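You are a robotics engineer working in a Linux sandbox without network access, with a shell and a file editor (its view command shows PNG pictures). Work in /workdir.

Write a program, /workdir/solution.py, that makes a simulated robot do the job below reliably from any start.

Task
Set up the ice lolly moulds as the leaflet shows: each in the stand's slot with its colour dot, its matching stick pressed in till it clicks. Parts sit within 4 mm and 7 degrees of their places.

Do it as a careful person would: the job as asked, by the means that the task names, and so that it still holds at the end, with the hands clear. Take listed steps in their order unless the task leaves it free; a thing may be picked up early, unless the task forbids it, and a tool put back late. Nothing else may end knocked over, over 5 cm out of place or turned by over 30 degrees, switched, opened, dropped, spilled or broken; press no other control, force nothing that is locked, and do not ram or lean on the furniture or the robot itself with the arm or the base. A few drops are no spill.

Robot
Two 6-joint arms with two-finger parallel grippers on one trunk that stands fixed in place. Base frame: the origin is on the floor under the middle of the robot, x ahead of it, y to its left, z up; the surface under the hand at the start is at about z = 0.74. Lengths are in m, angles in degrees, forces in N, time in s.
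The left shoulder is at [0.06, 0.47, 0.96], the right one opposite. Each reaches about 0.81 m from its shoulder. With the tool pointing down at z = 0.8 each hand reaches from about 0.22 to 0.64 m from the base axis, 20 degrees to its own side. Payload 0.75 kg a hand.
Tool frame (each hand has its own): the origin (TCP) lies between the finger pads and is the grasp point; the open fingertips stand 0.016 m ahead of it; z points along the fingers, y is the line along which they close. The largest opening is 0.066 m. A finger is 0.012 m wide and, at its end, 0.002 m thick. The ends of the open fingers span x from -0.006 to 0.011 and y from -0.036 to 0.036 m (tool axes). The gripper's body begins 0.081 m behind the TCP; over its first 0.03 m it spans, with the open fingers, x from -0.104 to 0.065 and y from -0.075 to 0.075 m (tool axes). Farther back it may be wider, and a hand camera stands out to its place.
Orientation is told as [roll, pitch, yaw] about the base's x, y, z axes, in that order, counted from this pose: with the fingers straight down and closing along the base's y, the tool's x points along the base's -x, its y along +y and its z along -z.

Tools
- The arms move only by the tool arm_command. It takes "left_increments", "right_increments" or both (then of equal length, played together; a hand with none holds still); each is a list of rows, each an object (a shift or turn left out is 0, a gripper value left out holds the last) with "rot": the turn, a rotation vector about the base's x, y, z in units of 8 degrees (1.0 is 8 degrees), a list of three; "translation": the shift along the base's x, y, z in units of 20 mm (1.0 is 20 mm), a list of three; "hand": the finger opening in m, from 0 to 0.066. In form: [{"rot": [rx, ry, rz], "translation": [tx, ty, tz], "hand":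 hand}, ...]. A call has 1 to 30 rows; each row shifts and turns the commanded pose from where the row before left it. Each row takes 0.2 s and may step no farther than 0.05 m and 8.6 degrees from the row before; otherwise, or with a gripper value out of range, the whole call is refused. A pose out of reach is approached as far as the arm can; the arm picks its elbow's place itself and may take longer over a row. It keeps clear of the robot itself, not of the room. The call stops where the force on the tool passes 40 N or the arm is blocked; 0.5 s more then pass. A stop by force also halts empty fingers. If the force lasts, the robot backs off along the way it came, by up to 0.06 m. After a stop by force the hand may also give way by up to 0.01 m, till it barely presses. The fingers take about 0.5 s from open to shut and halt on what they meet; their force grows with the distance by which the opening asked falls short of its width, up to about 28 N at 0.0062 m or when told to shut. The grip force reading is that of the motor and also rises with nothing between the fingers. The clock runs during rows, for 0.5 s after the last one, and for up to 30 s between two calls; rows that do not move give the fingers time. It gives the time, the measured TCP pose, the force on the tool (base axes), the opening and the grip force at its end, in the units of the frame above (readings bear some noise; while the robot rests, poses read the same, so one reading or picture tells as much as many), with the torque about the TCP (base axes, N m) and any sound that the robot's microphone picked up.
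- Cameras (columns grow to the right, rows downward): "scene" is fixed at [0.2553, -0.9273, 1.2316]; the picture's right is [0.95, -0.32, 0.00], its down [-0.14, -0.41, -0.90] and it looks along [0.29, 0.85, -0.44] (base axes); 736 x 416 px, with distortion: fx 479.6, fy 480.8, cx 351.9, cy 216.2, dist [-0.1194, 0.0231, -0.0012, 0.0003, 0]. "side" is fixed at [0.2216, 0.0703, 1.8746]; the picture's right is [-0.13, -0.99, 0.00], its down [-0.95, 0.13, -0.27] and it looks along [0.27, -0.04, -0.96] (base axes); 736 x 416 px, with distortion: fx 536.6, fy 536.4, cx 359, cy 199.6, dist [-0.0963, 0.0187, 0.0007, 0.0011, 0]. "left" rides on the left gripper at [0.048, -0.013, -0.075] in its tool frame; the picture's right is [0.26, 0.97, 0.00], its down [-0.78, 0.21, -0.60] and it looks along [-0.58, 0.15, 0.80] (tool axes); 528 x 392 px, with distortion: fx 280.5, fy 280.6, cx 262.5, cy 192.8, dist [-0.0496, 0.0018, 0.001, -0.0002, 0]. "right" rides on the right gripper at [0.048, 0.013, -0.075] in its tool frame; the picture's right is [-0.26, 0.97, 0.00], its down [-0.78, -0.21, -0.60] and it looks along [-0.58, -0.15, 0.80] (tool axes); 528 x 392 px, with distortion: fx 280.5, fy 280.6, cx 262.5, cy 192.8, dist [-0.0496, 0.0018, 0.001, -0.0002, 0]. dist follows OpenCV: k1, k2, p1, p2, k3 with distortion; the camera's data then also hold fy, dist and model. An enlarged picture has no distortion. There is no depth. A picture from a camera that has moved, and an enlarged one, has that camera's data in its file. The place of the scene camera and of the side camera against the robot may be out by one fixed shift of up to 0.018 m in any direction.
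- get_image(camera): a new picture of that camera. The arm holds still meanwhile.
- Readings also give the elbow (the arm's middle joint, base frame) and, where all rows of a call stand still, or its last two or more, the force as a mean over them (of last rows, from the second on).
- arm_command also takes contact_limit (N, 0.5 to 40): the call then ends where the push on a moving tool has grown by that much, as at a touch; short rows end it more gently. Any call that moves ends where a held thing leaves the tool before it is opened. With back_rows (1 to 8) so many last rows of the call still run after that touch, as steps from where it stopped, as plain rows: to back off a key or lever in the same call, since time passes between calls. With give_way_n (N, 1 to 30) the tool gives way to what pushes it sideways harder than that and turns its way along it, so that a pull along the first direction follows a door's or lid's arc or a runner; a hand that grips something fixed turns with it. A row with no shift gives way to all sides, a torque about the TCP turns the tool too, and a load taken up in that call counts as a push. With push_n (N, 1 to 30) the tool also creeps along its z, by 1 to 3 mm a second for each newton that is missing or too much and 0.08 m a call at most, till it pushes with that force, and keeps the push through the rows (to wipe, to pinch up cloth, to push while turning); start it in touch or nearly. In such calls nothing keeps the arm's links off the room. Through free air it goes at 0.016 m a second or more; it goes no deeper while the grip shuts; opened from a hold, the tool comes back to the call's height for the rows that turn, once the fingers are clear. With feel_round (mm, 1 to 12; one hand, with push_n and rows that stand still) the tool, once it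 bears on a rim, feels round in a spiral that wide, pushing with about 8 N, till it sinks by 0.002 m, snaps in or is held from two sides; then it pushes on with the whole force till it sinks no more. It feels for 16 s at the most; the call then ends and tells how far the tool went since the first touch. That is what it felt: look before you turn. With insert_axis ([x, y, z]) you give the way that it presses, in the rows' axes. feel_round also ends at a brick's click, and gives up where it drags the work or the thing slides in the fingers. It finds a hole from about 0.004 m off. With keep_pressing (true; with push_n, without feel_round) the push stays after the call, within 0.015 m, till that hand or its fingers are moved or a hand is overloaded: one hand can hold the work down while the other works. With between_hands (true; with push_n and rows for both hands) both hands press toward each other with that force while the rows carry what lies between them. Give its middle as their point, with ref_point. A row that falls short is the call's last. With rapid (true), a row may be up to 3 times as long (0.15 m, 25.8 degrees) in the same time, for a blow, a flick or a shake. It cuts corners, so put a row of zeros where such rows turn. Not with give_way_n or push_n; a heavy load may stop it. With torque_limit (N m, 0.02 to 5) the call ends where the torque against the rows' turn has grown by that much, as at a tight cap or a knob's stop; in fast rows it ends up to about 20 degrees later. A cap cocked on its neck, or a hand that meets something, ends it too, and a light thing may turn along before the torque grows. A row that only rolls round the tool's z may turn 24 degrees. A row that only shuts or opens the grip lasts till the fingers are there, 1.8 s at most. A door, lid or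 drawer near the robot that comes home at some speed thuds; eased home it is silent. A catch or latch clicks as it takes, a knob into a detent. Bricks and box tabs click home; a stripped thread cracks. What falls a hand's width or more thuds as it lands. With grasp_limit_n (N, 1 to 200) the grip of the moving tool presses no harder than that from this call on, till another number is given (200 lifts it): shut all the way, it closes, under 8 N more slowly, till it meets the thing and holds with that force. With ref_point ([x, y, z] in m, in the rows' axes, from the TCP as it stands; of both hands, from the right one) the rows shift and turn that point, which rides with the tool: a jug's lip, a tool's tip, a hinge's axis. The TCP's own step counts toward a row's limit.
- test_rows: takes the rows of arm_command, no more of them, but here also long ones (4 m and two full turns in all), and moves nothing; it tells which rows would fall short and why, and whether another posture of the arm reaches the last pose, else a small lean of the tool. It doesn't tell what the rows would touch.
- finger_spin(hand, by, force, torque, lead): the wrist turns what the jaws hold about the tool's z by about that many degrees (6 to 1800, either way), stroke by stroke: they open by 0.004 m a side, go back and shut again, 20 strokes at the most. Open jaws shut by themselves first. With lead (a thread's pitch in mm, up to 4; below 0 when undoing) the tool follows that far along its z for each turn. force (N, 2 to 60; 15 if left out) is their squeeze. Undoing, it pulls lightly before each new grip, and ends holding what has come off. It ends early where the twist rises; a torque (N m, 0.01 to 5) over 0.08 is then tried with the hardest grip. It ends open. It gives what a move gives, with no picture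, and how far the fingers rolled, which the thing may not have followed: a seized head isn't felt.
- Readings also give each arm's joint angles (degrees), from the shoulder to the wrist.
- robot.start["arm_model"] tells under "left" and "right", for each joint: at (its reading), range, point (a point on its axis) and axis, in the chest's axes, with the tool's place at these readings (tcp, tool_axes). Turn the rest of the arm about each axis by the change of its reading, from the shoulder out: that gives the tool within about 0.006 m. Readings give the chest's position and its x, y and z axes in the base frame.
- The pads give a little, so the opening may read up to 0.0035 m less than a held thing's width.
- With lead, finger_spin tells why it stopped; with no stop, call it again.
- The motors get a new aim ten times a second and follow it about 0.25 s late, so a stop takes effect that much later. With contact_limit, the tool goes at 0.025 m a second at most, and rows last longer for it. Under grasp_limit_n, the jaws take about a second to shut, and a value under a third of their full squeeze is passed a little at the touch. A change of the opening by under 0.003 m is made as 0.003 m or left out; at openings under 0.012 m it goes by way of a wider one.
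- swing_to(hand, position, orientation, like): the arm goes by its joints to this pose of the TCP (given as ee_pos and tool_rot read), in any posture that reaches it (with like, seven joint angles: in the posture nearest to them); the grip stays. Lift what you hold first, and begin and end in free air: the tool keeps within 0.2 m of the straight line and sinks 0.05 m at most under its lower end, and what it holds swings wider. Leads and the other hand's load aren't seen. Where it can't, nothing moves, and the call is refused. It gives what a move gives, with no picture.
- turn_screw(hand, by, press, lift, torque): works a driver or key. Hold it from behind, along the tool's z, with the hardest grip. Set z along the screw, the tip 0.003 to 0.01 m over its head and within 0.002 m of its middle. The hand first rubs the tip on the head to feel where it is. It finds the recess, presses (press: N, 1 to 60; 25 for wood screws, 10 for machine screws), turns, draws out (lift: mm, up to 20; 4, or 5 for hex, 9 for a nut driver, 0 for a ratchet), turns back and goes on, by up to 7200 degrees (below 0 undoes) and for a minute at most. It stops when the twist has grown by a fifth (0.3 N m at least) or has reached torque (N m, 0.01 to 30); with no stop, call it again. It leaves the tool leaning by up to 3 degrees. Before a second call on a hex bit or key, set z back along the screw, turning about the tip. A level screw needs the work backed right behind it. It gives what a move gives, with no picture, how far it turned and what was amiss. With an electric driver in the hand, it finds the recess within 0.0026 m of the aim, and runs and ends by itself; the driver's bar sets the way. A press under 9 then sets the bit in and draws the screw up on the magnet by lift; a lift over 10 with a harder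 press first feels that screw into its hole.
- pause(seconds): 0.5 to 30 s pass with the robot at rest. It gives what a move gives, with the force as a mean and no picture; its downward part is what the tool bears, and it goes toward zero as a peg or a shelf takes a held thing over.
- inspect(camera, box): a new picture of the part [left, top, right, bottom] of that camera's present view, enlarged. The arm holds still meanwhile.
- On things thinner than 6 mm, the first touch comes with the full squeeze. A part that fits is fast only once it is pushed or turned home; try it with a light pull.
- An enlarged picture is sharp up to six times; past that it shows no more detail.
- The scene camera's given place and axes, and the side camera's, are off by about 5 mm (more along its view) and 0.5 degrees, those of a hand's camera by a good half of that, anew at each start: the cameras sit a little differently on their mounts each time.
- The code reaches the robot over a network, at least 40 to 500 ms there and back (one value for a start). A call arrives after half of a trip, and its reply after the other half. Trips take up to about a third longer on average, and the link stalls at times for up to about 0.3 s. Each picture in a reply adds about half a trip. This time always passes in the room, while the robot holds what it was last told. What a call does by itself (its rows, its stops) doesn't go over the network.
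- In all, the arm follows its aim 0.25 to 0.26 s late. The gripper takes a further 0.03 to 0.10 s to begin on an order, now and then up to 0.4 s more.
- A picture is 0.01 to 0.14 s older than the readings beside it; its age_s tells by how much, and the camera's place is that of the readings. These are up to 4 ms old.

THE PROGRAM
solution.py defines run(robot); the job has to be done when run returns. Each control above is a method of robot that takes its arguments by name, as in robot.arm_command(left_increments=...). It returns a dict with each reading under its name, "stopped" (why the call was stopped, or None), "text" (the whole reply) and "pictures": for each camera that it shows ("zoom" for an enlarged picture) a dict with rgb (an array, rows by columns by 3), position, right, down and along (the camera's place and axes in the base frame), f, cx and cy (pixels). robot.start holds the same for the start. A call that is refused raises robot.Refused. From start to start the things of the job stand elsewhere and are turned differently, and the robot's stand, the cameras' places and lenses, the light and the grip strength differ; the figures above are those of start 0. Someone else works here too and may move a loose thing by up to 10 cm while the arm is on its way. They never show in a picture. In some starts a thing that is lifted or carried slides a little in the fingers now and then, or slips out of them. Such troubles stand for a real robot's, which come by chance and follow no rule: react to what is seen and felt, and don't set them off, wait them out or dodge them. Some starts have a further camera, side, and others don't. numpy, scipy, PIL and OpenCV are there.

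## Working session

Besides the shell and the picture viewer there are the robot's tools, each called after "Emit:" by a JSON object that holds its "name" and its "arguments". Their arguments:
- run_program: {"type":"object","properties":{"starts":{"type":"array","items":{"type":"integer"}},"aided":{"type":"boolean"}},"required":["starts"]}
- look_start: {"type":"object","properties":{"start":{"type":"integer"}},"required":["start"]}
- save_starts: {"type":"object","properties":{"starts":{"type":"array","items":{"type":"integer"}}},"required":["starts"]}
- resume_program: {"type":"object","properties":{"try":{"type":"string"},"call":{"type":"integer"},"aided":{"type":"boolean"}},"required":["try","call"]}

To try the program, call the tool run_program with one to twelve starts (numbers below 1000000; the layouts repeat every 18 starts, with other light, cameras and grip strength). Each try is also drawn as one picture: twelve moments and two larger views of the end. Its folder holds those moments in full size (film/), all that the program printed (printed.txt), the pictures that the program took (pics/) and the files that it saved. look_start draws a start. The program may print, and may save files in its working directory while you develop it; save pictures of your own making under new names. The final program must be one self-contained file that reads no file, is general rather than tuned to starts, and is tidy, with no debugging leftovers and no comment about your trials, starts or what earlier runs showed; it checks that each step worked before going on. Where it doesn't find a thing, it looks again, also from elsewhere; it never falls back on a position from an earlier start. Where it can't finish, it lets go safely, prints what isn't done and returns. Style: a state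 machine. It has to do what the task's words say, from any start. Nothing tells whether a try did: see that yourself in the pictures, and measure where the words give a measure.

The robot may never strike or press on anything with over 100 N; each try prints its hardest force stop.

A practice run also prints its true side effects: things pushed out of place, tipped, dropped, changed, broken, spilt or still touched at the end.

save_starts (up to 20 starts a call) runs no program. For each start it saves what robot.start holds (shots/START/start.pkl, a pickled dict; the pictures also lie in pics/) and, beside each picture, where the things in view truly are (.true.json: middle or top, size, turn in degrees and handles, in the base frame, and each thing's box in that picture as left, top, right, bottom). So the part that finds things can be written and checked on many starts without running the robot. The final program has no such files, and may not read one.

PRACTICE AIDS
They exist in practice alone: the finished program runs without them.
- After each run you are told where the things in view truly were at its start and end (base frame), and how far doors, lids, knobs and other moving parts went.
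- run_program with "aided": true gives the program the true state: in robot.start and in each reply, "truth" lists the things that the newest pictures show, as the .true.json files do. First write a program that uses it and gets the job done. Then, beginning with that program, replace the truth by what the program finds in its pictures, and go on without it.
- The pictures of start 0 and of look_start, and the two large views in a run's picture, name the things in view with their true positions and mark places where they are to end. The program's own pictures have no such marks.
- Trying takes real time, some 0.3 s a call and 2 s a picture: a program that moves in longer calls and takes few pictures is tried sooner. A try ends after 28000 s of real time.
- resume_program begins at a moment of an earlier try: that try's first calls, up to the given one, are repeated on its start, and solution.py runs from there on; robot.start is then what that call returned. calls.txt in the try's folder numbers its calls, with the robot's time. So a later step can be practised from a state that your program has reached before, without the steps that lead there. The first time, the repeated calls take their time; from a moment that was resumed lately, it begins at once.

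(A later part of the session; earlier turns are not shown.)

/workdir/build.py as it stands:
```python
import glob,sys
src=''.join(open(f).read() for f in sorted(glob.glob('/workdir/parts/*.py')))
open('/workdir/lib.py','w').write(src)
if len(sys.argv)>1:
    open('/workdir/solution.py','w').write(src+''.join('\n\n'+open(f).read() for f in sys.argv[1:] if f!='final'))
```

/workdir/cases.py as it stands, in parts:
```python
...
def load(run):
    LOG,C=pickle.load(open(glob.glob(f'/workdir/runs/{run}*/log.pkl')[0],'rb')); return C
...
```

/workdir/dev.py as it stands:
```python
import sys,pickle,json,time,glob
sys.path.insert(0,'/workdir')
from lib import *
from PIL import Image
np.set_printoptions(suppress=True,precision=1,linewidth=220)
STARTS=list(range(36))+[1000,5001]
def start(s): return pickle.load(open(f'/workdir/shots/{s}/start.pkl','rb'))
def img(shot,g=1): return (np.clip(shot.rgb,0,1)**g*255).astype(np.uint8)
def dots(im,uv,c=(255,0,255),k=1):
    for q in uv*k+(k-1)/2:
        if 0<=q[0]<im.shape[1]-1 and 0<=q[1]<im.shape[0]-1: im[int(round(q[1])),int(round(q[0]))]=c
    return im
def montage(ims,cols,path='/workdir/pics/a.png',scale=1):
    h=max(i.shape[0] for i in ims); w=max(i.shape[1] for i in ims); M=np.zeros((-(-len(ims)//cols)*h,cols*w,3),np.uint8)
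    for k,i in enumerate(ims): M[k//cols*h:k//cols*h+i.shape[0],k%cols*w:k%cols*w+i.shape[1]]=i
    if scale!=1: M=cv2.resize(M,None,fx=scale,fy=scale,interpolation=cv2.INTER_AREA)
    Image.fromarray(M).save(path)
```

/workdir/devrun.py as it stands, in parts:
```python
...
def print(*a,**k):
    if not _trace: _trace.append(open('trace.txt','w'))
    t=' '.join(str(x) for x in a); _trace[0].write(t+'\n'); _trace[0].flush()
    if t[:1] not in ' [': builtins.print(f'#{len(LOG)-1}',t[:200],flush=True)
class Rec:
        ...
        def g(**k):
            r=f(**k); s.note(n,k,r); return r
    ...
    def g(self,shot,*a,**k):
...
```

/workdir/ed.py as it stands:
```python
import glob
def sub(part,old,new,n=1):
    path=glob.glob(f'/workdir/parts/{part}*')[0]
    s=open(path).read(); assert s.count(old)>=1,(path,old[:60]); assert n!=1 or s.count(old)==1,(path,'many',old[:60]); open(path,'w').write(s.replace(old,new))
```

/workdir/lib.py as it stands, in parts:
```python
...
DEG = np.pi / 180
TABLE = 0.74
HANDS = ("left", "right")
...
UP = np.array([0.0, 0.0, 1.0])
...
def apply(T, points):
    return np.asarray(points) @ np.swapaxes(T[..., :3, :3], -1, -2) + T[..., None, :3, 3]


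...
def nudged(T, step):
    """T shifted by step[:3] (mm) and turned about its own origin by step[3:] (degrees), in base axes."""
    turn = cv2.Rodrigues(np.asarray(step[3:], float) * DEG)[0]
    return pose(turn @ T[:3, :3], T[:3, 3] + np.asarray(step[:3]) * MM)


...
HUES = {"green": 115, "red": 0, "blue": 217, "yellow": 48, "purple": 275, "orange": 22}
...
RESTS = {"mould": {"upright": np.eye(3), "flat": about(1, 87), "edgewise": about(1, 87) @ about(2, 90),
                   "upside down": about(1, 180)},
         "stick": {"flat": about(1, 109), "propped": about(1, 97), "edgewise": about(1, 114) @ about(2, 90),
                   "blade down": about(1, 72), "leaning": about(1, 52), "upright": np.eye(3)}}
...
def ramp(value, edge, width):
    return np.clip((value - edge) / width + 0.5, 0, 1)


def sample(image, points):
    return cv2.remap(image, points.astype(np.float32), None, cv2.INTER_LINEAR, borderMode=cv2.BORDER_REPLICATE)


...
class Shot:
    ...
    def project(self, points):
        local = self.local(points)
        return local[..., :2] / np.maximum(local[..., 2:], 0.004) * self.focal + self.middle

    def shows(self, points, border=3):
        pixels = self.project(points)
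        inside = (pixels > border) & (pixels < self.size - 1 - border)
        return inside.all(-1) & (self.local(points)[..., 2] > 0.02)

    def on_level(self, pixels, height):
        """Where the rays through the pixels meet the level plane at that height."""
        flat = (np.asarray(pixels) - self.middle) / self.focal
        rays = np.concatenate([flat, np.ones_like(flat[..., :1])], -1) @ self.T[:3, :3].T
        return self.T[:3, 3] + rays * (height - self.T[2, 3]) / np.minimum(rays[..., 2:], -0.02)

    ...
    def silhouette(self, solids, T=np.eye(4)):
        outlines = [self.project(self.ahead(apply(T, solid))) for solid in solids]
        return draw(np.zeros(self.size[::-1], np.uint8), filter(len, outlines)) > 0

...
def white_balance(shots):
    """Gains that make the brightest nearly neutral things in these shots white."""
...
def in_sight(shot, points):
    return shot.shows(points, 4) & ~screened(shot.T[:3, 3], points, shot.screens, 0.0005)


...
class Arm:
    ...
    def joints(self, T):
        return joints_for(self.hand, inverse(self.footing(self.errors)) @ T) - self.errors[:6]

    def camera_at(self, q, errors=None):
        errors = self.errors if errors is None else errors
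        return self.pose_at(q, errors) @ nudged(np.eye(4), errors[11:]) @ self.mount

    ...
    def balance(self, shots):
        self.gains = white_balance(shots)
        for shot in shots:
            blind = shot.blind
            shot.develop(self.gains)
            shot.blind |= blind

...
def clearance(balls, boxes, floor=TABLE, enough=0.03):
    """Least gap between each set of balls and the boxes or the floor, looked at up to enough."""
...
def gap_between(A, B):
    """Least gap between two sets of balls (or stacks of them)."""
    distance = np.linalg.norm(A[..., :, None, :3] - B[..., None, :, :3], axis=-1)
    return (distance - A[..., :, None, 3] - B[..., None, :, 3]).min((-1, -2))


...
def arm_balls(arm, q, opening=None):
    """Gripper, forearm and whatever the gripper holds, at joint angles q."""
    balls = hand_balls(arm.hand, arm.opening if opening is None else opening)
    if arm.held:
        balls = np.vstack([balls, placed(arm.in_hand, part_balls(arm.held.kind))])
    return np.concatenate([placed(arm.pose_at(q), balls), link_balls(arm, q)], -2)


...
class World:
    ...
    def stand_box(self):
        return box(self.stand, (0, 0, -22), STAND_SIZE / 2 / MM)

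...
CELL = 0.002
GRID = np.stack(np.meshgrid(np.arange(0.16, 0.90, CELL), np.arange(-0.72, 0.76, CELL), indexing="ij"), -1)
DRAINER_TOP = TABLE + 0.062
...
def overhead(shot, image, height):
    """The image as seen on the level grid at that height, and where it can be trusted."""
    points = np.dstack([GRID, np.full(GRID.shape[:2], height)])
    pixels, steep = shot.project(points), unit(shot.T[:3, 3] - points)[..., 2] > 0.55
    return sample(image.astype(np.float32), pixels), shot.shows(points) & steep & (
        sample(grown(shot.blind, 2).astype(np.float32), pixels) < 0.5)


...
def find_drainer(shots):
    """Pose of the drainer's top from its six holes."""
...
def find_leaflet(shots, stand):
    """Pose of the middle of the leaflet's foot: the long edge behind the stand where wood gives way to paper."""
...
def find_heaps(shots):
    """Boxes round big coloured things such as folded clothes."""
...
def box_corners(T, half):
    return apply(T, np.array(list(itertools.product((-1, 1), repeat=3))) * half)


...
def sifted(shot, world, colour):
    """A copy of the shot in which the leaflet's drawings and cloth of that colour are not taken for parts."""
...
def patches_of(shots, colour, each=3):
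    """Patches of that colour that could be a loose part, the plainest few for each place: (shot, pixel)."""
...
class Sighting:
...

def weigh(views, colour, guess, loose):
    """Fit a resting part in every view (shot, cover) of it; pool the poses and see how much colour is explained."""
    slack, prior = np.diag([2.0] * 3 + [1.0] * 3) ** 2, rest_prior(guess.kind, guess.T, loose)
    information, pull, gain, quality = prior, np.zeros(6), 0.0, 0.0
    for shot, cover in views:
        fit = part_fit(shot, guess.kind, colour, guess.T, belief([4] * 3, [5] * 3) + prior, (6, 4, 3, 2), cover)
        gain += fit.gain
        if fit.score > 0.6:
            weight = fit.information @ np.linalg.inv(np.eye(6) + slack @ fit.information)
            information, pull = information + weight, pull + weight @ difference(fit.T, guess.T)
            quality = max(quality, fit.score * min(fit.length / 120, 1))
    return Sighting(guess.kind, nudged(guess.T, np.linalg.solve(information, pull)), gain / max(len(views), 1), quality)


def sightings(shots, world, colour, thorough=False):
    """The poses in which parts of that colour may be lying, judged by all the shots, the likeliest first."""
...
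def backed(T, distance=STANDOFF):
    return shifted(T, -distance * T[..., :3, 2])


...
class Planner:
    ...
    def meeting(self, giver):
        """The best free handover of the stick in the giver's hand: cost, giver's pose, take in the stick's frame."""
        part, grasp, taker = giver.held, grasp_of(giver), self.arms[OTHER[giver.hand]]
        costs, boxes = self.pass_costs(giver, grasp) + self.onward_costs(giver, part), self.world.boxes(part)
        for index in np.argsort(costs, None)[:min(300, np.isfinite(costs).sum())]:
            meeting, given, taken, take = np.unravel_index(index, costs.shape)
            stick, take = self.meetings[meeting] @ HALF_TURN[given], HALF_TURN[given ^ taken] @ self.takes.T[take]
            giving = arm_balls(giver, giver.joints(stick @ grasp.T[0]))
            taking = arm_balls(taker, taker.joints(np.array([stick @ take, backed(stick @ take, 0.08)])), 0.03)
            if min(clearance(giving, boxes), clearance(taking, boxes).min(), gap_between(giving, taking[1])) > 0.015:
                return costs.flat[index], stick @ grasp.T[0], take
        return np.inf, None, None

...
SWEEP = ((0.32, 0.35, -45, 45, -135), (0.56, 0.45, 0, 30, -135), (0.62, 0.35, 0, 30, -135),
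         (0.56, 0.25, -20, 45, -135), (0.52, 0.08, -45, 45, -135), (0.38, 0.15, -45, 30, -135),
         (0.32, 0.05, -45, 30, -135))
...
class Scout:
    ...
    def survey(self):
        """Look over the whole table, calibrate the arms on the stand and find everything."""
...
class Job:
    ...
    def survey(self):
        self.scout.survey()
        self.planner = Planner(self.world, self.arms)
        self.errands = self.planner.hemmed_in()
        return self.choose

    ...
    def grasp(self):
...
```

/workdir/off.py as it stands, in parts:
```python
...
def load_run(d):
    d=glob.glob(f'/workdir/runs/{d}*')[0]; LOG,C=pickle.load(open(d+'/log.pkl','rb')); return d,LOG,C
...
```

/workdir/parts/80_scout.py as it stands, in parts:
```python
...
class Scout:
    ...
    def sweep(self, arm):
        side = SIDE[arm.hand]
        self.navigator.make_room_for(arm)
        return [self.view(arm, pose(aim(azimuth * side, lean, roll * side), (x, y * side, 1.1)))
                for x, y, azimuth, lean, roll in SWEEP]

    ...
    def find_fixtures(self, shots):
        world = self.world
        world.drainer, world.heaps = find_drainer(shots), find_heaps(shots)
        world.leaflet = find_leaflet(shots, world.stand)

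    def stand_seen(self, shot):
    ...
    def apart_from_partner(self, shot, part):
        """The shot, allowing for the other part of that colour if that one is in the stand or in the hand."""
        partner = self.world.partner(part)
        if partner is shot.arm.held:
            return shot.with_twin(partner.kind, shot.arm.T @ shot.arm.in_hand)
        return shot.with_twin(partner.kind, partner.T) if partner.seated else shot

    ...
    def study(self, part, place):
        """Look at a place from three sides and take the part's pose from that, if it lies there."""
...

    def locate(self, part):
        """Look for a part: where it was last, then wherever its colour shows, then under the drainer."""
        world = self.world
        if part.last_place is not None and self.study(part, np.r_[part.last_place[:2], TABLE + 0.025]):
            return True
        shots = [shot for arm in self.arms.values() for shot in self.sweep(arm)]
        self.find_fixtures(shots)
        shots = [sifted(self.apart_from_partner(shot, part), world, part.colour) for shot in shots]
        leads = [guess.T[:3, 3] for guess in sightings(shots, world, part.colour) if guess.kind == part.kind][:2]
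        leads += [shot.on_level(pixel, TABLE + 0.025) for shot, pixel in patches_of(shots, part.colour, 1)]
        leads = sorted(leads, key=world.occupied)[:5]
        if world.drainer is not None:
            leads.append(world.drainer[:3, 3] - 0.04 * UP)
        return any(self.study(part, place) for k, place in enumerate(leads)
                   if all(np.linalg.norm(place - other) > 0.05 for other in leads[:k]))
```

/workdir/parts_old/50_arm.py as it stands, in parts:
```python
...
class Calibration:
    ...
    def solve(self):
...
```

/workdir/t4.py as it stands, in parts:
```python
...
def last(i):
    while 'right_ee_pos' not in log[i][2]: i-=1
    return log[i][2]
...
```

```bash
cd /workdir && sed -n 1,16p runs/026_start5/trace.txt | cut -c1-200; python - <<'EOF'
from off import *
d,LOG,C=load_run('026_start5')
for i in range(44,58):
    n,k,r=LOG[i]
    if 'right_ee_pos' in r:
        h=next((h for h in HANDS if h+'_increments' in k),'right'); print(i,n,h,len(k.get(h+'_increments',[])),np.array(r[h+'_ee_pos'])*1e3,r[h+'_contact_force'],r[h+'_opening'],r[h+'_finger_force'])
EOF
cat > t39.py <<'EOF'
from off import *
# untouched parts that jump: distance to both tools at the time
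for run in sys.argv[1:]:
  for d in sorted(glob.glob(f'/workdir/runs/{run}*')):
    LOG,C=pickle.load(open(d+'/log.pkl','rb')); last={}; tools=[]
    for i,(n,k,r) in enumerate(LOG):
        tools.append([r[h+'_ee_pos'] for h in HANDS] if 'left_ee_pos' in r else tools[-1])
        for t in r.get('truth',[]):
            if 'centre' not in t: continue
            c=np.array(t['centre']); 
            if t['name'] in last:
                j,c0=last[t['name']]; near=np.linalg.norm(np.array(tools[j:i+1])-c0,axis=-1).min()
                if np.linalg.norm(c-c0)>.006 and (near>.075 or 'lolly m' not in t['name'] and 'lolly sti' not in t['name']): print(d[-11:],j,i,t['name'],((c-c0)*1e3).round(),f'near {near*1e3:.0f}')
            last[t['name']]=(i,c)
EOF
python t39.py 022 023 026 | head -40
```

```text
[0 0s] survey
   errands ['orange stick'] stand [464, -56, 784] 0 -83 drainer [552, -366, 802] 0 -2
[44 96s] choose
[44 97s] approach orange stick right blade c9.8 g0.0 w11 l130 wl21 gap7 [565, -30, 758] 109 -144 true [555, -27, 760] 109 37
     recognised #46 ok s0.95 n181 L256 fits2 [-2.  -0.7  2.2 -0.6  0.  -0.3] [0.21]
[47 114s] grasp orange stick right blade c9.8 g0.6 w11 l130 wl22 gap10 [563, -31, 761] 109 -143 true [555, -27, 760] 109 37
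     still_there #48 ok s0.94 n148 L221 fits1 [-0.3 -0.5  0.3  0.6  0.3  0.1] 
     ! 54 None stopped in row 6 (right hand): the held thing left the tool; the commanded pose is now the measured one
orange stick, grasp: stopped in row 6 (right hand): the held thing left the tool; the commanded pose is now the measured one
[54 121s] recover right o0.0 l130 F[-6.0, -4.2, -0.1] [563, -30, 810] 108 -167 true [540, -42, 760] 109 42
[55 122s] choose after orange stick None true [540, -42, 760] 109 42
[55 122s] search
     study orange stick [543. -47. 765.] True [548, -45, 760] 109 -139 true [540, -42, 760] 109 42 # 63
[63 137s] choose after orange stick [548, -45, 760] 109 -139 true [540, -42, 760] 109 42
[63 138s] approach orange stick right blade c12.2 g2.2 w10 l125 wl21 gap7 [548, -45, 760] 109 -139 true [540, -42, 760] 109 42
     recognised #65 ok s0.96 n257 L286 fits2 [-0.7 -0.6  1.1 -0.1 -0.6  0. ] [-0.18]
45 arm_command right 8 [525.  -60.4 821.6] [-10.1, -8.7, 0.3] 0.066 0.0
47 arm_command right 3 [525.3 -64.6 827.7] [11.2, 9.8, -1.8] 0.025 0.1
49 arm_command right 4 [528.9 -60.1 810.1] [-8.8, -9.3, 2.2] 0.025 0.2
50 arm_command right 4 [530.  -54.1 792.7] [-9.8, -8.0, 1.5] 0.025 0.1
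51 arm_command right 4 [533.  -51.7 784.5] [-11.4, -9.2, 2.0] 0.025 0.1
52 arm_command right 4 [535.1 -49.9 779.1] [-10.2, -8.5, 2.4] 0.025 0.0
53 arm_command right 2 [536.  -48.7 779.6] [-3.9, -3.8, 2.3] 0.0101 17.6
54 arm_command right 8 [537.  -48.  828.4] [-6.0, -4.2, -0.1] 0.0 0.5
55 pause right 0 [537.1 -47.9 828.6] [-5.5, -3.5, 0.1] 0.0 0.6
56 swing_to right 0 [537.2 -47.8 828.7] [-4.1, -3.2, -0.8] 0.0 1.0
57 arm_command right 4 [518.1 -66.  877.8] [-2.0, -2.7, -4.0] 0.0655 0.1
/022_start0 563 564 green lolly stick [5. 2. 3.] near 151
/022_start0 565 566 green lolly stick [-6. -2. -3.] near 155
/023_start2 325 326 green lolly stick [ 0. -9.  1.] near 166
/026_start4 544 545 grey drainer [7. 0. 0.] near 87
/026_start7 351 352 orange lolly stick [-33.   7.   0.] near 243
/026_start7 351 352 yellow lolly stick [-25.   3.   0.] near 236
/026_start7 351 352 blue lolly stick [ 2. -4. -4.] near 169
/026_start7 351 352 grey drainer [-30.  10.   4.] near 122
/026_start7 354 355 grey drainer [ 13. -11.  27.] near 143
/026_start7 356 357 yellow lolly stick [-25.  23.   0.] near 278
/026_start7 356 357 grey drainer [ -2.   2. -15.] near 147
/026_start7 366 367 blue lolly stick [  2. -20.   6.] near 77
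/026_start7 366 367 grey drainer [ -7.   3. -17.] near 151
/026_start7 512 513 yellow lolly mould [1. 0. 6.] near 77
/026_start7 513 514 yellow lolly mould [-1.  2. -6.] near 76
```

```bash
cd /workdir && f=$(ls runs/022_start0/trace.txt runs/022_start0/printed.txt 2>/dev/null | head -1); grep -E '^\[5[56][0-9] |^ +5[56][0-9] ' $f | cut -c1-190 | head -14; grep -E '^\[5[01][0-9] |^ +5[01][0-9] |#5[01][0-9]' runs/026_start7/trace.txt | cut -c1-190 | head -24
```

```text
[550 878s] carry left o10.1 l120 F[-0.8, 1.5, -4.0] [374, -69, 813] 109 88 true [375, -70, 815] 109 -93
[551 878s] hand_over left o10.1 l120 F[-0.8, 1.5, -4.0] [375, -70, 815] 109 87 true [375, -70, 815] 109 -93
[564 899s] carry right o9.0 l0 F[-3.4, -1.8, 0.7] [314, 3, 870] 65 -166 true [315, 4, 869] 65 14
[565 900s] aim right o9.0 l1 F[-3.4, -1.8, 0.7] [315, 2, 869] 65 -165 true [315, 4, 869] 65 14
[569 910s] insert right o9.0 l1 F[-9.3, -6.5, -1.8] [493, -181, 877] 0 -89 true [493, -182, 876] 1 91
     stand_seen #501 ok s0.00 n55 L0 fits1 [ 0.1 -0.8 -0.3 -0.  -0.  -0.2] 
     seen_in_hand #501 ok s0.89 n176 L200 fits1 [-0.1 -0.2  0.8  0.   0.1  0.2] 
     seen_in_slot #501 ok s0.92 n214 L331 fits1 [-0.4 -1.  -0.1 -1.1  0.4  0. ] 
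[502 838s] insert left o21.1 l20 F[-9.8, 10.5, -1.3] [493, 25, 874] 0 93 true [493, 20, 874] 0 -88
     seen_in_hand #503 ok s0.94 n199 L199 fits1 [ 0.1 -0.  -0.1  0.1  0.  -0.2] 
        504 insert true rel [-1.  -1.  57.5] tilt 0/0 est rel [-0.7 -0.1 58. ] F[13.8, -13.8, 1.2]
        505 ease_to true rel [-2.  -1.  23.5] tilt 1/0 est rel [-1.9  0.1 24.1] F[2.1, -3.0, 2.5]
        506 ease_to true rel [ 0.  -1.  17.5] tilt 0/0 est rel [-0.2  0.7 17.5] F[5.1, -6.0, 1.9]
        507 ease_to true rel [-1.  -1.   9.5] tilt 0/0 est rel [-1.5  0.2  9.6] F[2.5, -3.2, 2.5]
        508 ease_to true rel [ 2.  -2.  28.5] tilt 0/0 est rel [ 1.9 -0.3 29.3] F[-1.9, 0.5, -5.9]
        509 ease_to true rel [ 0.  -1.  14.5] tilt 0/0 est rel [-0.6  0.4 15.4] F[4.4, -4.0, 2.5]
        510 ease_to true rel [ 0.   0.  11.5] tilt 0/0 est rel [-0.6  1.4 11.7] F[-2.9, 2.4, 0.6]
        511 insert true rel [0.  0.  1.5] tilt 0/0 est rel [-0.7 -0.4  2.4] F[2.8, -2.2, 3.3]
[511 849s] press left o21.1 l20 F[2.8, -2.2, 3.3] [493, 24, 818] 0 93 true [493, 20, 819] 0 -88
        512 press true rel [0.  0.  0.5] tilt 1/0 est rel [ 0.9 -0.3  0.9] F[-9.4, 8.8, 5.2]
[512 851s] release left o21.1 l20 F[-9.4, 8.8, 5.2] [494, 24, 817] 0 93 true [494, 20, 817] 1 -88
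[515 854s] verify
     stand_seen #517 ok s0.00 n97 L0 fits1 [ 0.1  0.1  0.1  0.  -0.1  0.1] 
     seen_in_slot #517 ok s0.94 n133 L209 fits1 [ 0.1  0.2  0.3  0.8 -0.1  0.4] 
[517 856s] choose after yellow stick [494, 25, 817] 1 -87 true [494, 22, 817] 0 -88
[517 857s] approach purple stick left blade c1.7 g0.0 w11 l105 wl5 gap30 [371, -1, 762] 110 -89 true [370, -4, 760] 109 89
     recognised #519 ok s0.99 n234 L324 fits2 [-0.1 -0.3 -1.2  0.8 -1.1  0.5] [-0.67]
```

```bash
cd /workdir && python - <<'EOF'
from ed import sub
sub('65','''def weigh(views, colour, guess, loose):''','''def likelihood(kind, T):
    """1 for a part that lies as parts usually do, less for any other attitude."""
    ups = np.array([R[2] for R in RESTS[kind].values()])
    cosine = (np.abs(ups[:, :2]) @ np.abs(T[2, :2]) + ups[:, 2] * T[2, 2]).max()
    return 1 - 0.25 * ramp(np.arccos(min(cosine, 1)) / DEG, 15, 15)


def weigh(views, colour, guess, loose):''')
sub('65','''    return Sighting(guess.kind, nudged(guess.T, np.linalg.solve(information, pull)), gain / max(len(views), 1), quality)''','''    T = nudged(guess.T, np.linalg.solve(information, pull))
    return Sighting(guess.kind, T, likelihood(guess.kind, T) * gain / max(len(views), 1), quality)''')
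sub('70','''            giving = arm_balls(giver, giver.joints(stick @ grasp.T[0]))
            taking = arm_balls(taker, taker.joints(np.array([stick @ take, backed(stick @ take, 0.08)])), 0.03)
            if min(clearance(giving, boxes), clearance(taking, boxes).min(), gap_between(giving, taking[1])) > 0.015:
''','''            giving, taking = (arm_balls(arm, arm.joints(backed(stick @ T, np.array([[0], [0.04], [0.08]]))), 0.03)
                              for arm, T in ((giver, grasp.T[0]), (taker, take)))
            if np.min([clearance(giving, boxes), clearance(taking, boxes), gap_between(giving, taking[2])]) > 0.015:
''')
old=open('parts/80_scout.py').read(); a=old.index('    def locate(self, part):')
sub('80',old[a:],'''    def locate(self, part):
        """Look over the table anew, then for the part: where it was, where its colour shows, under the drainer."""
        world, shots = self.world, [shot for arm in self.arms.values() for shot in self.sweep(arm)]
        self.find_fixtures(shots)
        shots = [sifted(self.apart_from_partner(shot, part), world, part.colour) for shot in shots]
        leads = [guess.T[:3, 3] for guess in sightings(shots, world, part.colour) if guess.kind == part.kind][:2]
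        if part.last_place is not None:
            leads.append(np.r_[part.last_place[:2], TABLE + 0.025])
        leads += [shot.on_level(pixel, TABLE + 0.025) for shot, pixel in patches_of(shots, part.colour, 1)]
        leads = sorted(leads, key=world.occupied)[:5]
        if world.drainer is not None:
            leads.append(world.drainer[:3, 3] - 0.04 * UP)
        return any(self.study(part, place) for k, place in enumerate(leads)
                   if all(np.linalg.norm(place - other) > 0.05 for other in leads[:k]))
''')
sub('80','''        world.drainer, world.heaps = find_drainer(shots), find_heaps(shots)
        world.leaflet = find_leaflet(shots, world.stand)
''','''        drainer, leaflet = find_drainer(shots), find_leaflet(shots, world.stand)
        world.drainer = world.drainer if drainer is None else drainer
        world.leaflet = world.leaflet if leaflet is None else leaflet
        world.heaps = find_heaps(shots)
''')
EOF
python build.py; cat all13.sh t13.py; bash all13.sh > o13.txt 2>&1; cut -c1-230 o13.txt | head -50
```

```text
export OMP_NUM_THREADS=1; python t13.py 18 19 20 21 22 23 24 25 26 > o1.txt 2>&1 & python t13.py 27 28 29 30 31 32 33 34 35 > o2.txt 2>&1; wait; cat o1.txt o2.txt
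from dev import *
class Fake:
    def __init__(s,r): s.start=r
def load(path):
    log=pickle.load(open(path,'rb')); R=Fake(log[0][2]); arms={h:Arm(R,h) for h in HANDS}; shots=[]; truth={}
    for n,k,r in log:
        for t in r.get('truth',[]): truth[t['name']]=t
        if 'left_ee_pos' in r:
            for a in arms.values(): a.take(r)
        for h in HANDS:
            if h in r.get('pictures',{}): shots.append(arms[h].look(r['pictures'][h]))
    for a in arms.values(): a.balance([s for s in shots if s.arm is a][1:8]); [s.develop(a.gains) for s in [s for s in shots if s.arm is a][8:]]
    return arms,shots[2:],truth
def survey(arms,shots):
    w=World(); row=max(map(dot_row,shots[::-1]),key=len); w.order=[c for c,_ in row]
    w.stand=calibrate(arms.values(),shots,w.order,stand_from(row,w.order)); return w,None
if __name__=='__main__':
  for path in sorted(glob.glob('runs/01[123]_start*/log.pkl')):
    S=int(path.split('start')[1].split('/')[0])
    if len(sys.argv)>1 and str(S) not in sys.argv[1:]: continue
    t0=time.time(); arms,shots,truth=load(path); w,cal=survey(arms,shots); t1=time.time()
    w.drainer=find_drainer(shots); w.leaflet=find_leaflet(shots,w.stand); w.heaps=find_heaps(shots); t2=time.time()
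    def err(T,name,yaw0=0):
        if T is None: return None
        t=truth.get(name); return t and np.r_[(T[:2,3]-t['centre'][:2])/MM,wrapped(2*(heading(T[:,0])-t['yaw']+yaw0))/2]
    st=truth['lolly stand']; G=pose(about(2,st['yaw']),np.array(st['centre'])+[0,0,.022])@inverse(w.stand); g=lambda T: None if T is None else G@T
    out=[]
    for c in HUES:
        f=find_pair(shots,w,c)
        for kind in SOLIDS:
            t=truth[f'{c} lolly {kind}']
            if kind not in f: out.append(f'MISSING {c} {kind}'); continue
            w.parts[kind,c].T=f[kind]; T=G@f[kind]; e=(T[:3,3]-t['centre'])/MM; dt=np.arccos(T[2,2])/DEG-t['tilt']; dy=wrapped(2*(heading(T[:,0])-t['yaw']))/2
            if np.linalg.norm(e)>9 or abs(dt)>7 or abs(dy)>18: out.append(f"{c[0]}{kind[0]} {np.linalg.norm(e):.0f}/{dt:.0f}/{dy:.0f}")
    print(S,'drainer',err(g(w.drainer),'grey drainer',90),w.leaflet is not None,' | '.join(out),f'  t {time.time()-t2:.0f}',flush=True)
    pickle.dump((w,{h:a.errors for h,a in arms.items()}),open(f'worlds/{S%18}.pkl','wb'))
18 drainer [-1.   1.  -0.5] True    t 19
19 drainer [ 1.7 -0.3  0.3] True    t 25
20 drainer [-0.1  1.   0.1] True    t 19
21 drainer [ 0.2  0.  -0.5] True    t 22
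22 drainer [-0.2 -0.1 -0. ] True MISSING blue stick   t 18
23 drainer [ 2.  -0.8 -0.7] True    t 21
24 drainer [1.4 1.3 0.6] True    t 20
25 drainer [-3.2  1.3 -0.5] True    t 20
26 drainer [-0.8  2.1 -0.6] True    t 22
27 drainer [-3.6 -0.9  0.1] True ys 3/10/-5   t 22
28 drainer [ 1.4 -0.3 -0.1] True bs 3/8/-2   t 17
29 drainer [2.1 0.2 0.2] True    t 20
30 drainer [1.1 1.1 0.1] True bs 4/-8/5   t 20
31 drainer None True    t 19
32 drainer [0.3 0.4 0.5] True    t 17
33 drainer [0.4 1.2 0.3] True ps 5/-3/83 | os 3/9/12   t 20
34 drainer [-0.8  0.6  0.1] True    t 17
35 drainer [-0.   1.3 -0.4] True    t 22
```

```bash
cd /workdir && cat > t40.py <<'EOF'
from t13 import *
import lib
arms,shots,truth=load(glob.glob(f'runs/01[123]_start{sys.argv[1]}/log.pkl')[0]); w,_=survey(arms,shots)
B=lib.best_placing; S=[]
def bp(score,*a):
    r=B(score,*a); S.append(score); print(r); return r
lib.best_placing=bp
find_drainer(shots); t=truth['grey drainer']; print(t['centre'],t['yaw'])
c=np.array(t['centre'])+[0,0,.031]; ims=[]
for s in shots:
    if s.shows(c,20):
        x,y=np.clip(s.project(c).astype(int)-[130,110],0,[528-260,392-220]); ims.append(img(s)[y:y+220,x:x+260])
        p=s.project(c+[.02,0.03,0]).astype(int); print(s.arm.hand,s.saturation[p[1],p[0]].round(2),s.hue[p[1],p[0]].round(),s.value[p[1],p[0]].round(2),round(float(s.wood_saturation),2),s.arm.gains*100)
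i,j=((c[:2]-GRID[0,0])/CELL).astype(int); ims.append(cv2.resize(np.dstack([(S[-1][i-55:i+55,j-65:j+65]*255).astype(np.uint8)]*3),None,fx=2,fy=2))
montage(ims,4)
EOF
python t40.py 31
```

```text
(np.float32(0.4078645), array([0.8, 0.2]), 81)
(np.float32(0.35858414), array([0.7, 0.2]), np.float64(80.5))
[0.51, -0.259, 0.771] -94.0
left 0.1 216.0 0.56 0.33 [ 97.8 100.  104.3]
right 0.29 218.0 0.67 0.45 [ 90.1 100.  114.7]
right 0.29 218.0 0.63 0.45 [ 90.1 100.  114.7]
right 0.3 218.0 0.65 0.45 [ 90.1 100.  114.7]
right 0.16 229.0 0.12 0.45 [ 90.1 100.  114.7]
right 0.29 219.0 0.62 0.38 [ 90.1 100.  114.7]
right 0.29 217.0 0.62 0.45 [ 90.1 100.  114.7]
right 0.29 219.0 0.61 0.45 [ 90.1 100.  114.7]
right 0.29 218.0 0.67 0.38 [ 90.1 100.  114.7]
```

View /workdir/pics/a.png

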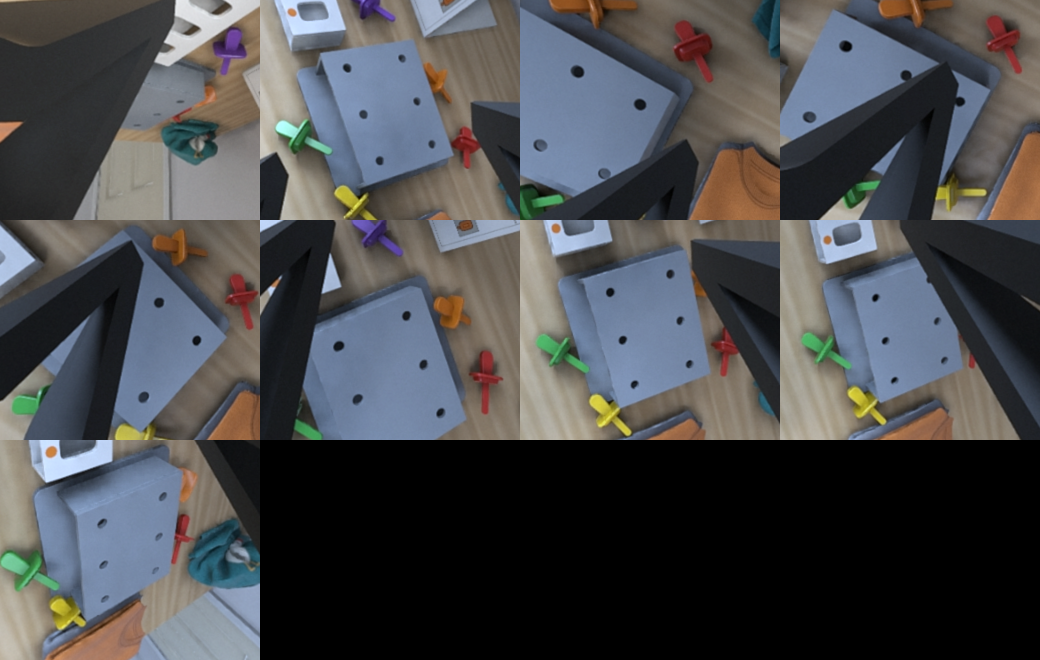

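```bash
cd /workdir && cat > t41.py <<'EOF'
from t13 import *
for path in sorted(glob.glob('runs/01[123]_start*/log.pkl')):
    S=int(path.split('start')[1].split('/')[0]); arms,shots,truth=load(path); w,E=pickle.load(open(f'worlds/{S%18}.pkl','rb')); out=f'{S}'
    for h,a in arms.items():
        a.errors=E[h]; own=[s for s in shots if s.arm is a]; px=[]; wood=[]
        for s in own:
            s.T=a.camera_at(s.q); pts=apply(w.stand,np.array([(x,y,0) for x in np.arange(-3,3.1)*.052 for y in (-.032,-.01,.01,.032)])); ok=in_sight(s,pts)
            if ok.any(): px.append(sample(s.raw,s.project(pts[ok])[None])[0])
            pts=np.array([(x,y,TABLE) for x in (.26,.3,.34) for y in np.arange(-.3,.3,.03)]); ok=in_sight(s,pts)
            if ok.any(): wood.append(sample(s.raw,s.project(pts[ok])[None])[0])
        px=np.vstack(px).astype(float); px=px[(px.max(1)<245)&(px.min(1)>80)]; g=np.median(px[:,1:2]/px,0); wood=np.median(np.vstack(wood),0)
        hs=lambda g: cv2.cvtColor(np.float32(wood*g/255)[None,None],cv2.COLOR_RGB2HSV)[0,0]
        out+=f" | {(a.gains[[0,2]]*100).round().astype(int)} {(g[[0,2]]*100).round().astype(int)} n{len(px)} wood {hs(a.gains)[0]:.0f} {hs(a.gains)[1]:.2f} -> {hs(g)[0]:.0f} {hs(g)[1]:.2f}"
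    print(out,flush=True)
EOF
python t41.py
```

```text
18 | [ 99 103] [ 99 103] n101 wood 33 0.33 -> 34 0.33 | [ 97 105] [ 98 103] n139 wood 34 0.30 -> 33 0.32
19 | [ 94 109] [ 94 108] n119 wood 34 0.32 -> 34 0.32 | [ 96 106] [ 98 104] n91 wood 35 0.28 -> 34 0.31
20 | [102  98] [103  95] n7 wood 34 0.27 -> 35 0.30 | [102  99] [104  98] n99 wood 33 0.27 -> 32 0.30
21 | [ 96 110] [ 96 110] n142 wood 34 0.31 -> 34 0.31 | [ 95 107] [ 95 108] n121 wood 35 0.34 -> 34 0.33
22 | [ 94 106] [ 97 104] n4 wood 37 0.26 -> 34 0.30 | [ 96 104] [ 98 104] n119 wood 34 0.30 -> 32 0.31
23 | [ 93 106] [ 93 106] n99 wood 35 0.34 -> 35 0.34 | [ 96 103] [ 97 102] n145 wood 35 0.32 -> 35 0.34
24 | [ 96 105] [ 97 104] n151 wood 35 0.32 -> 35 0.34 | [ 97 103] [ 98 102] n116 wood 34 0.32 -> 34 0.33
25 | [ 93 106] [ 93 105] n94 wood 34 0.33 -> 34 0.33 | [ 98 103] [ 99 102] n112 wood 34 0.30 -> 33 0.31
26 | [ 98 102] [ 99 100] n156 wood 34 0.30 -> 34 0.32 | [106  98] [107  96] n96 wood 34 0.30 -> 33 0.33
27 | [ 99 103] [ 99 103] n120 wood 33 0.34 -> 34 0.33 | [ 97 104] [ 98 103] n132 wood 32 0.31 -> 32 0.32
28 | [ 94 111] [ 94 110] n4 wood 56 0.18 -> 57 0.19 | [ 92 112] [ 93 112] n101 wood 36 0.31 -> 34 0.32
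29 | [ 99 102] [ 99 101] n123 wood 33 0.32 -> 33 0.33 | [ 98 103] [ 99 102] n139 wood 33 0.29 -> 33 0.31
30 | [ 91 110] [ 92 108] n124 wood 35 0.32 -> 34 0.34 | [ 90 109] [ 92 108] n108 wood 38 0.31 -> 37 0.32
31 | [ 98 104] [ 98 103] n139 wood 34 0.28 -> 34 0.29 | [ 90 115] [100  98] n118 wood 38 0.08 -> 34 0.30
32 | [ 96 105] [ 98 102] n145 wood 35 0.26 -> 34 0.30 | [ 94 103] [ 95 103] n76 wood 35 0.29 -> 33 0.31
33 | [ 96 107] [ 96 106] n173 wood 31 0.33 -> 31 0.34 | [ 97 106] [ 98 105] n57 wood 32 0.31 -> 31 0.32
34 | [ 94 107] [ 95 106] n116 wood 36 0.34 -> 35 0.35 | [ 96 107] [ 96 107] n158 wood 37 0.33 -> 36 0.34
35 | [ 97 106] [ 97 106] n171 wood 34 0.35 -> 34 0.35 | [ 98 105] [ 95 108] n52 wood 33 0.38 -> 34 0.35
```

```bash
cd /workdir && python - <<'EOF'
from ed import sub
sub('40','''def white_balance(shots):
    """Gains that make the brightest nearly neutral things in these shots white."""
    pixels = np.vstack([cv2.blur(shot.raw, (5, 5))[::3, ::3].reshape(-1, 3) for shot in shots]) / 255
    least, most = pixels.min(1), pixels.max(1)
    pale = (most < 0.96) & (least > 0.55 * most) & (least > 0.35)
    if pale.sum() < 500:
        return np.ones(3)
    white = pixels[pale & (least >= np.percentile(least[pale], 80))]
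    return np.clip(np.median(white[:, 1:2] / white, 0), 0.85, 1.2)
''','''def white_balance(shots, solid, otherwise):
    """Gains that make the brightest nearly neutral things white, those of that solid alone if one is given."""
    pixels = np.vstack([cv2.blur(shot.raw, (5, 5))[... if solid is None else shot.silhouette([solid])].reshape(-1, 3)[::7]
                        for shot in shots]) / 255
    least, most = pixels.min(1), pixels.max(1)
    pale = (most < 0.96) & (least > 0.55 * most) & (least > 0.35)
    if pale.sum() < 500:
        return otherwise
    white = pixels[pale & (least >= np.percentile(least[pale], 80 if solid is None else 30))]
    return np.clip(np.median(white[:, 1:2] / white, 0), 0.85, 1.2)
''')
sub('50','''    def balance(self, shots):
        self.gains = white_balance(shots)
''','''    def balance(self, shots, white=None):
        shots = [shot for shot in shots if shot.arm is self]
        self.gains = white_balance(shots, white, self.gains)
''')
sub('80','arm.balance(shots[-len(SWEEP):])','arm.balance(shots)')
sub('80','''        self.find_fixtures(shots)
        for colour in HUES:''','''        for arm in self.arms.values():
            arm.balance(shots, box_corners(*world.stand_box()))
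        self.find_fixtures(shots)
        for colour in HUES:''')
sub('65','''        grey = overhead(shot, shot.saturation < shot.wood_saturation - 0.17, DRAINER_TOP)[0] * trusted
''','''        palest = np.where(np.abs(shot.hue - 220) < 40, 0.38, shot.wood_saturation - 0.17)
        grey = overhead(shot, shot.saturation < palest, DRAINER_TOP)[0] * trusted
''')
EOF
python build.py; sed -i 's/^    w.stand=calibrate(arms.values(),shots,w.order,stand_from(row,w.order)); return w,None/    w.stand=calibrate(arms.values(),shots,w.order,stand_from(row,w.order)); [a.balance(shots,box_corners(*w.stand_box())) for a in arms.values()]; return w,None/; s/w.leaflet is not None,/w.leaflet is not None,[(a.gains[::2]*100).round().astype(int).tolist() for a in arms.values()],/' t13.py; bash all13.sh > o13.txt 2>&1; cut -c1-230 o13.txt | head -50
```

```text
18 drainer [-1.   1.  -0.5] True [[98, 103], [98, 104]]    t 16
19 drainer [ 1.7 -0.3  0.3] True [[94, 108], [98, 105]]    t 23
20 drainer [-0.1  1.   0.1] True [[103, 97], [103, 98]]    t 19
21 drainer [ 0.2  0.  -0.5] True [[96, 110], [95, 108]] os 1/3/23   t 21
22 drainer [-0.2 -0.1 -0. ] True [[96, 103], [97, 104]] MISSING blue stick   t 16
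23 drainer [ 2.  -0.8 -0.7] True [[93, 106], [97, 102]]    t 21
24 drainer [1.4 1.3 0.6] True [[97, 104], [97, 103]]    t 18
25 drainer [-3.2  1.3 -0.5] True [[93, 105], [99, 102]]    t 19
26 drainer [-0.8  0.1  0.4] True [[99, 100], [107, 96]]    t 20
27 drainer [-3.6 -0.9  0.1] True [[99, 103], [98, 103]] ys 3/10/-5   t 18
28 drainer [ 1.4 -0.3 -0.1] True [[94, 110], [93, 112]] bs 3/7/1   t 16
29 drainer [2.1 0.2 0.2] True [[99, 101], [99, 102]]    t 20
30 drainer [1.1 1.1 0.1] True [[92, 108], [92, 108]]    t 19
31 drainer [ 1.5  1.  -0.7] True [[98, 103], [100, 98]]    t 17
32 drainer [0.3 0.4 0.5] True [[98, 103], [95, 103]]    t 18
33 drainer [0.4 1.2 0.3] True [[96, 106], [98, 105]] MISSING purple stick | os 3/9/10   t 18
34 drainer [-0.8  0.6  0.1] True [[95, 106], [96, 107]]    t 16
35 drainer [-0.   1.3 -0.4] True [[97, 106], [95, 108]]    t 21
```

```bash
cd /workdir && python build.py devrun.py
```

```text
(no output)
```

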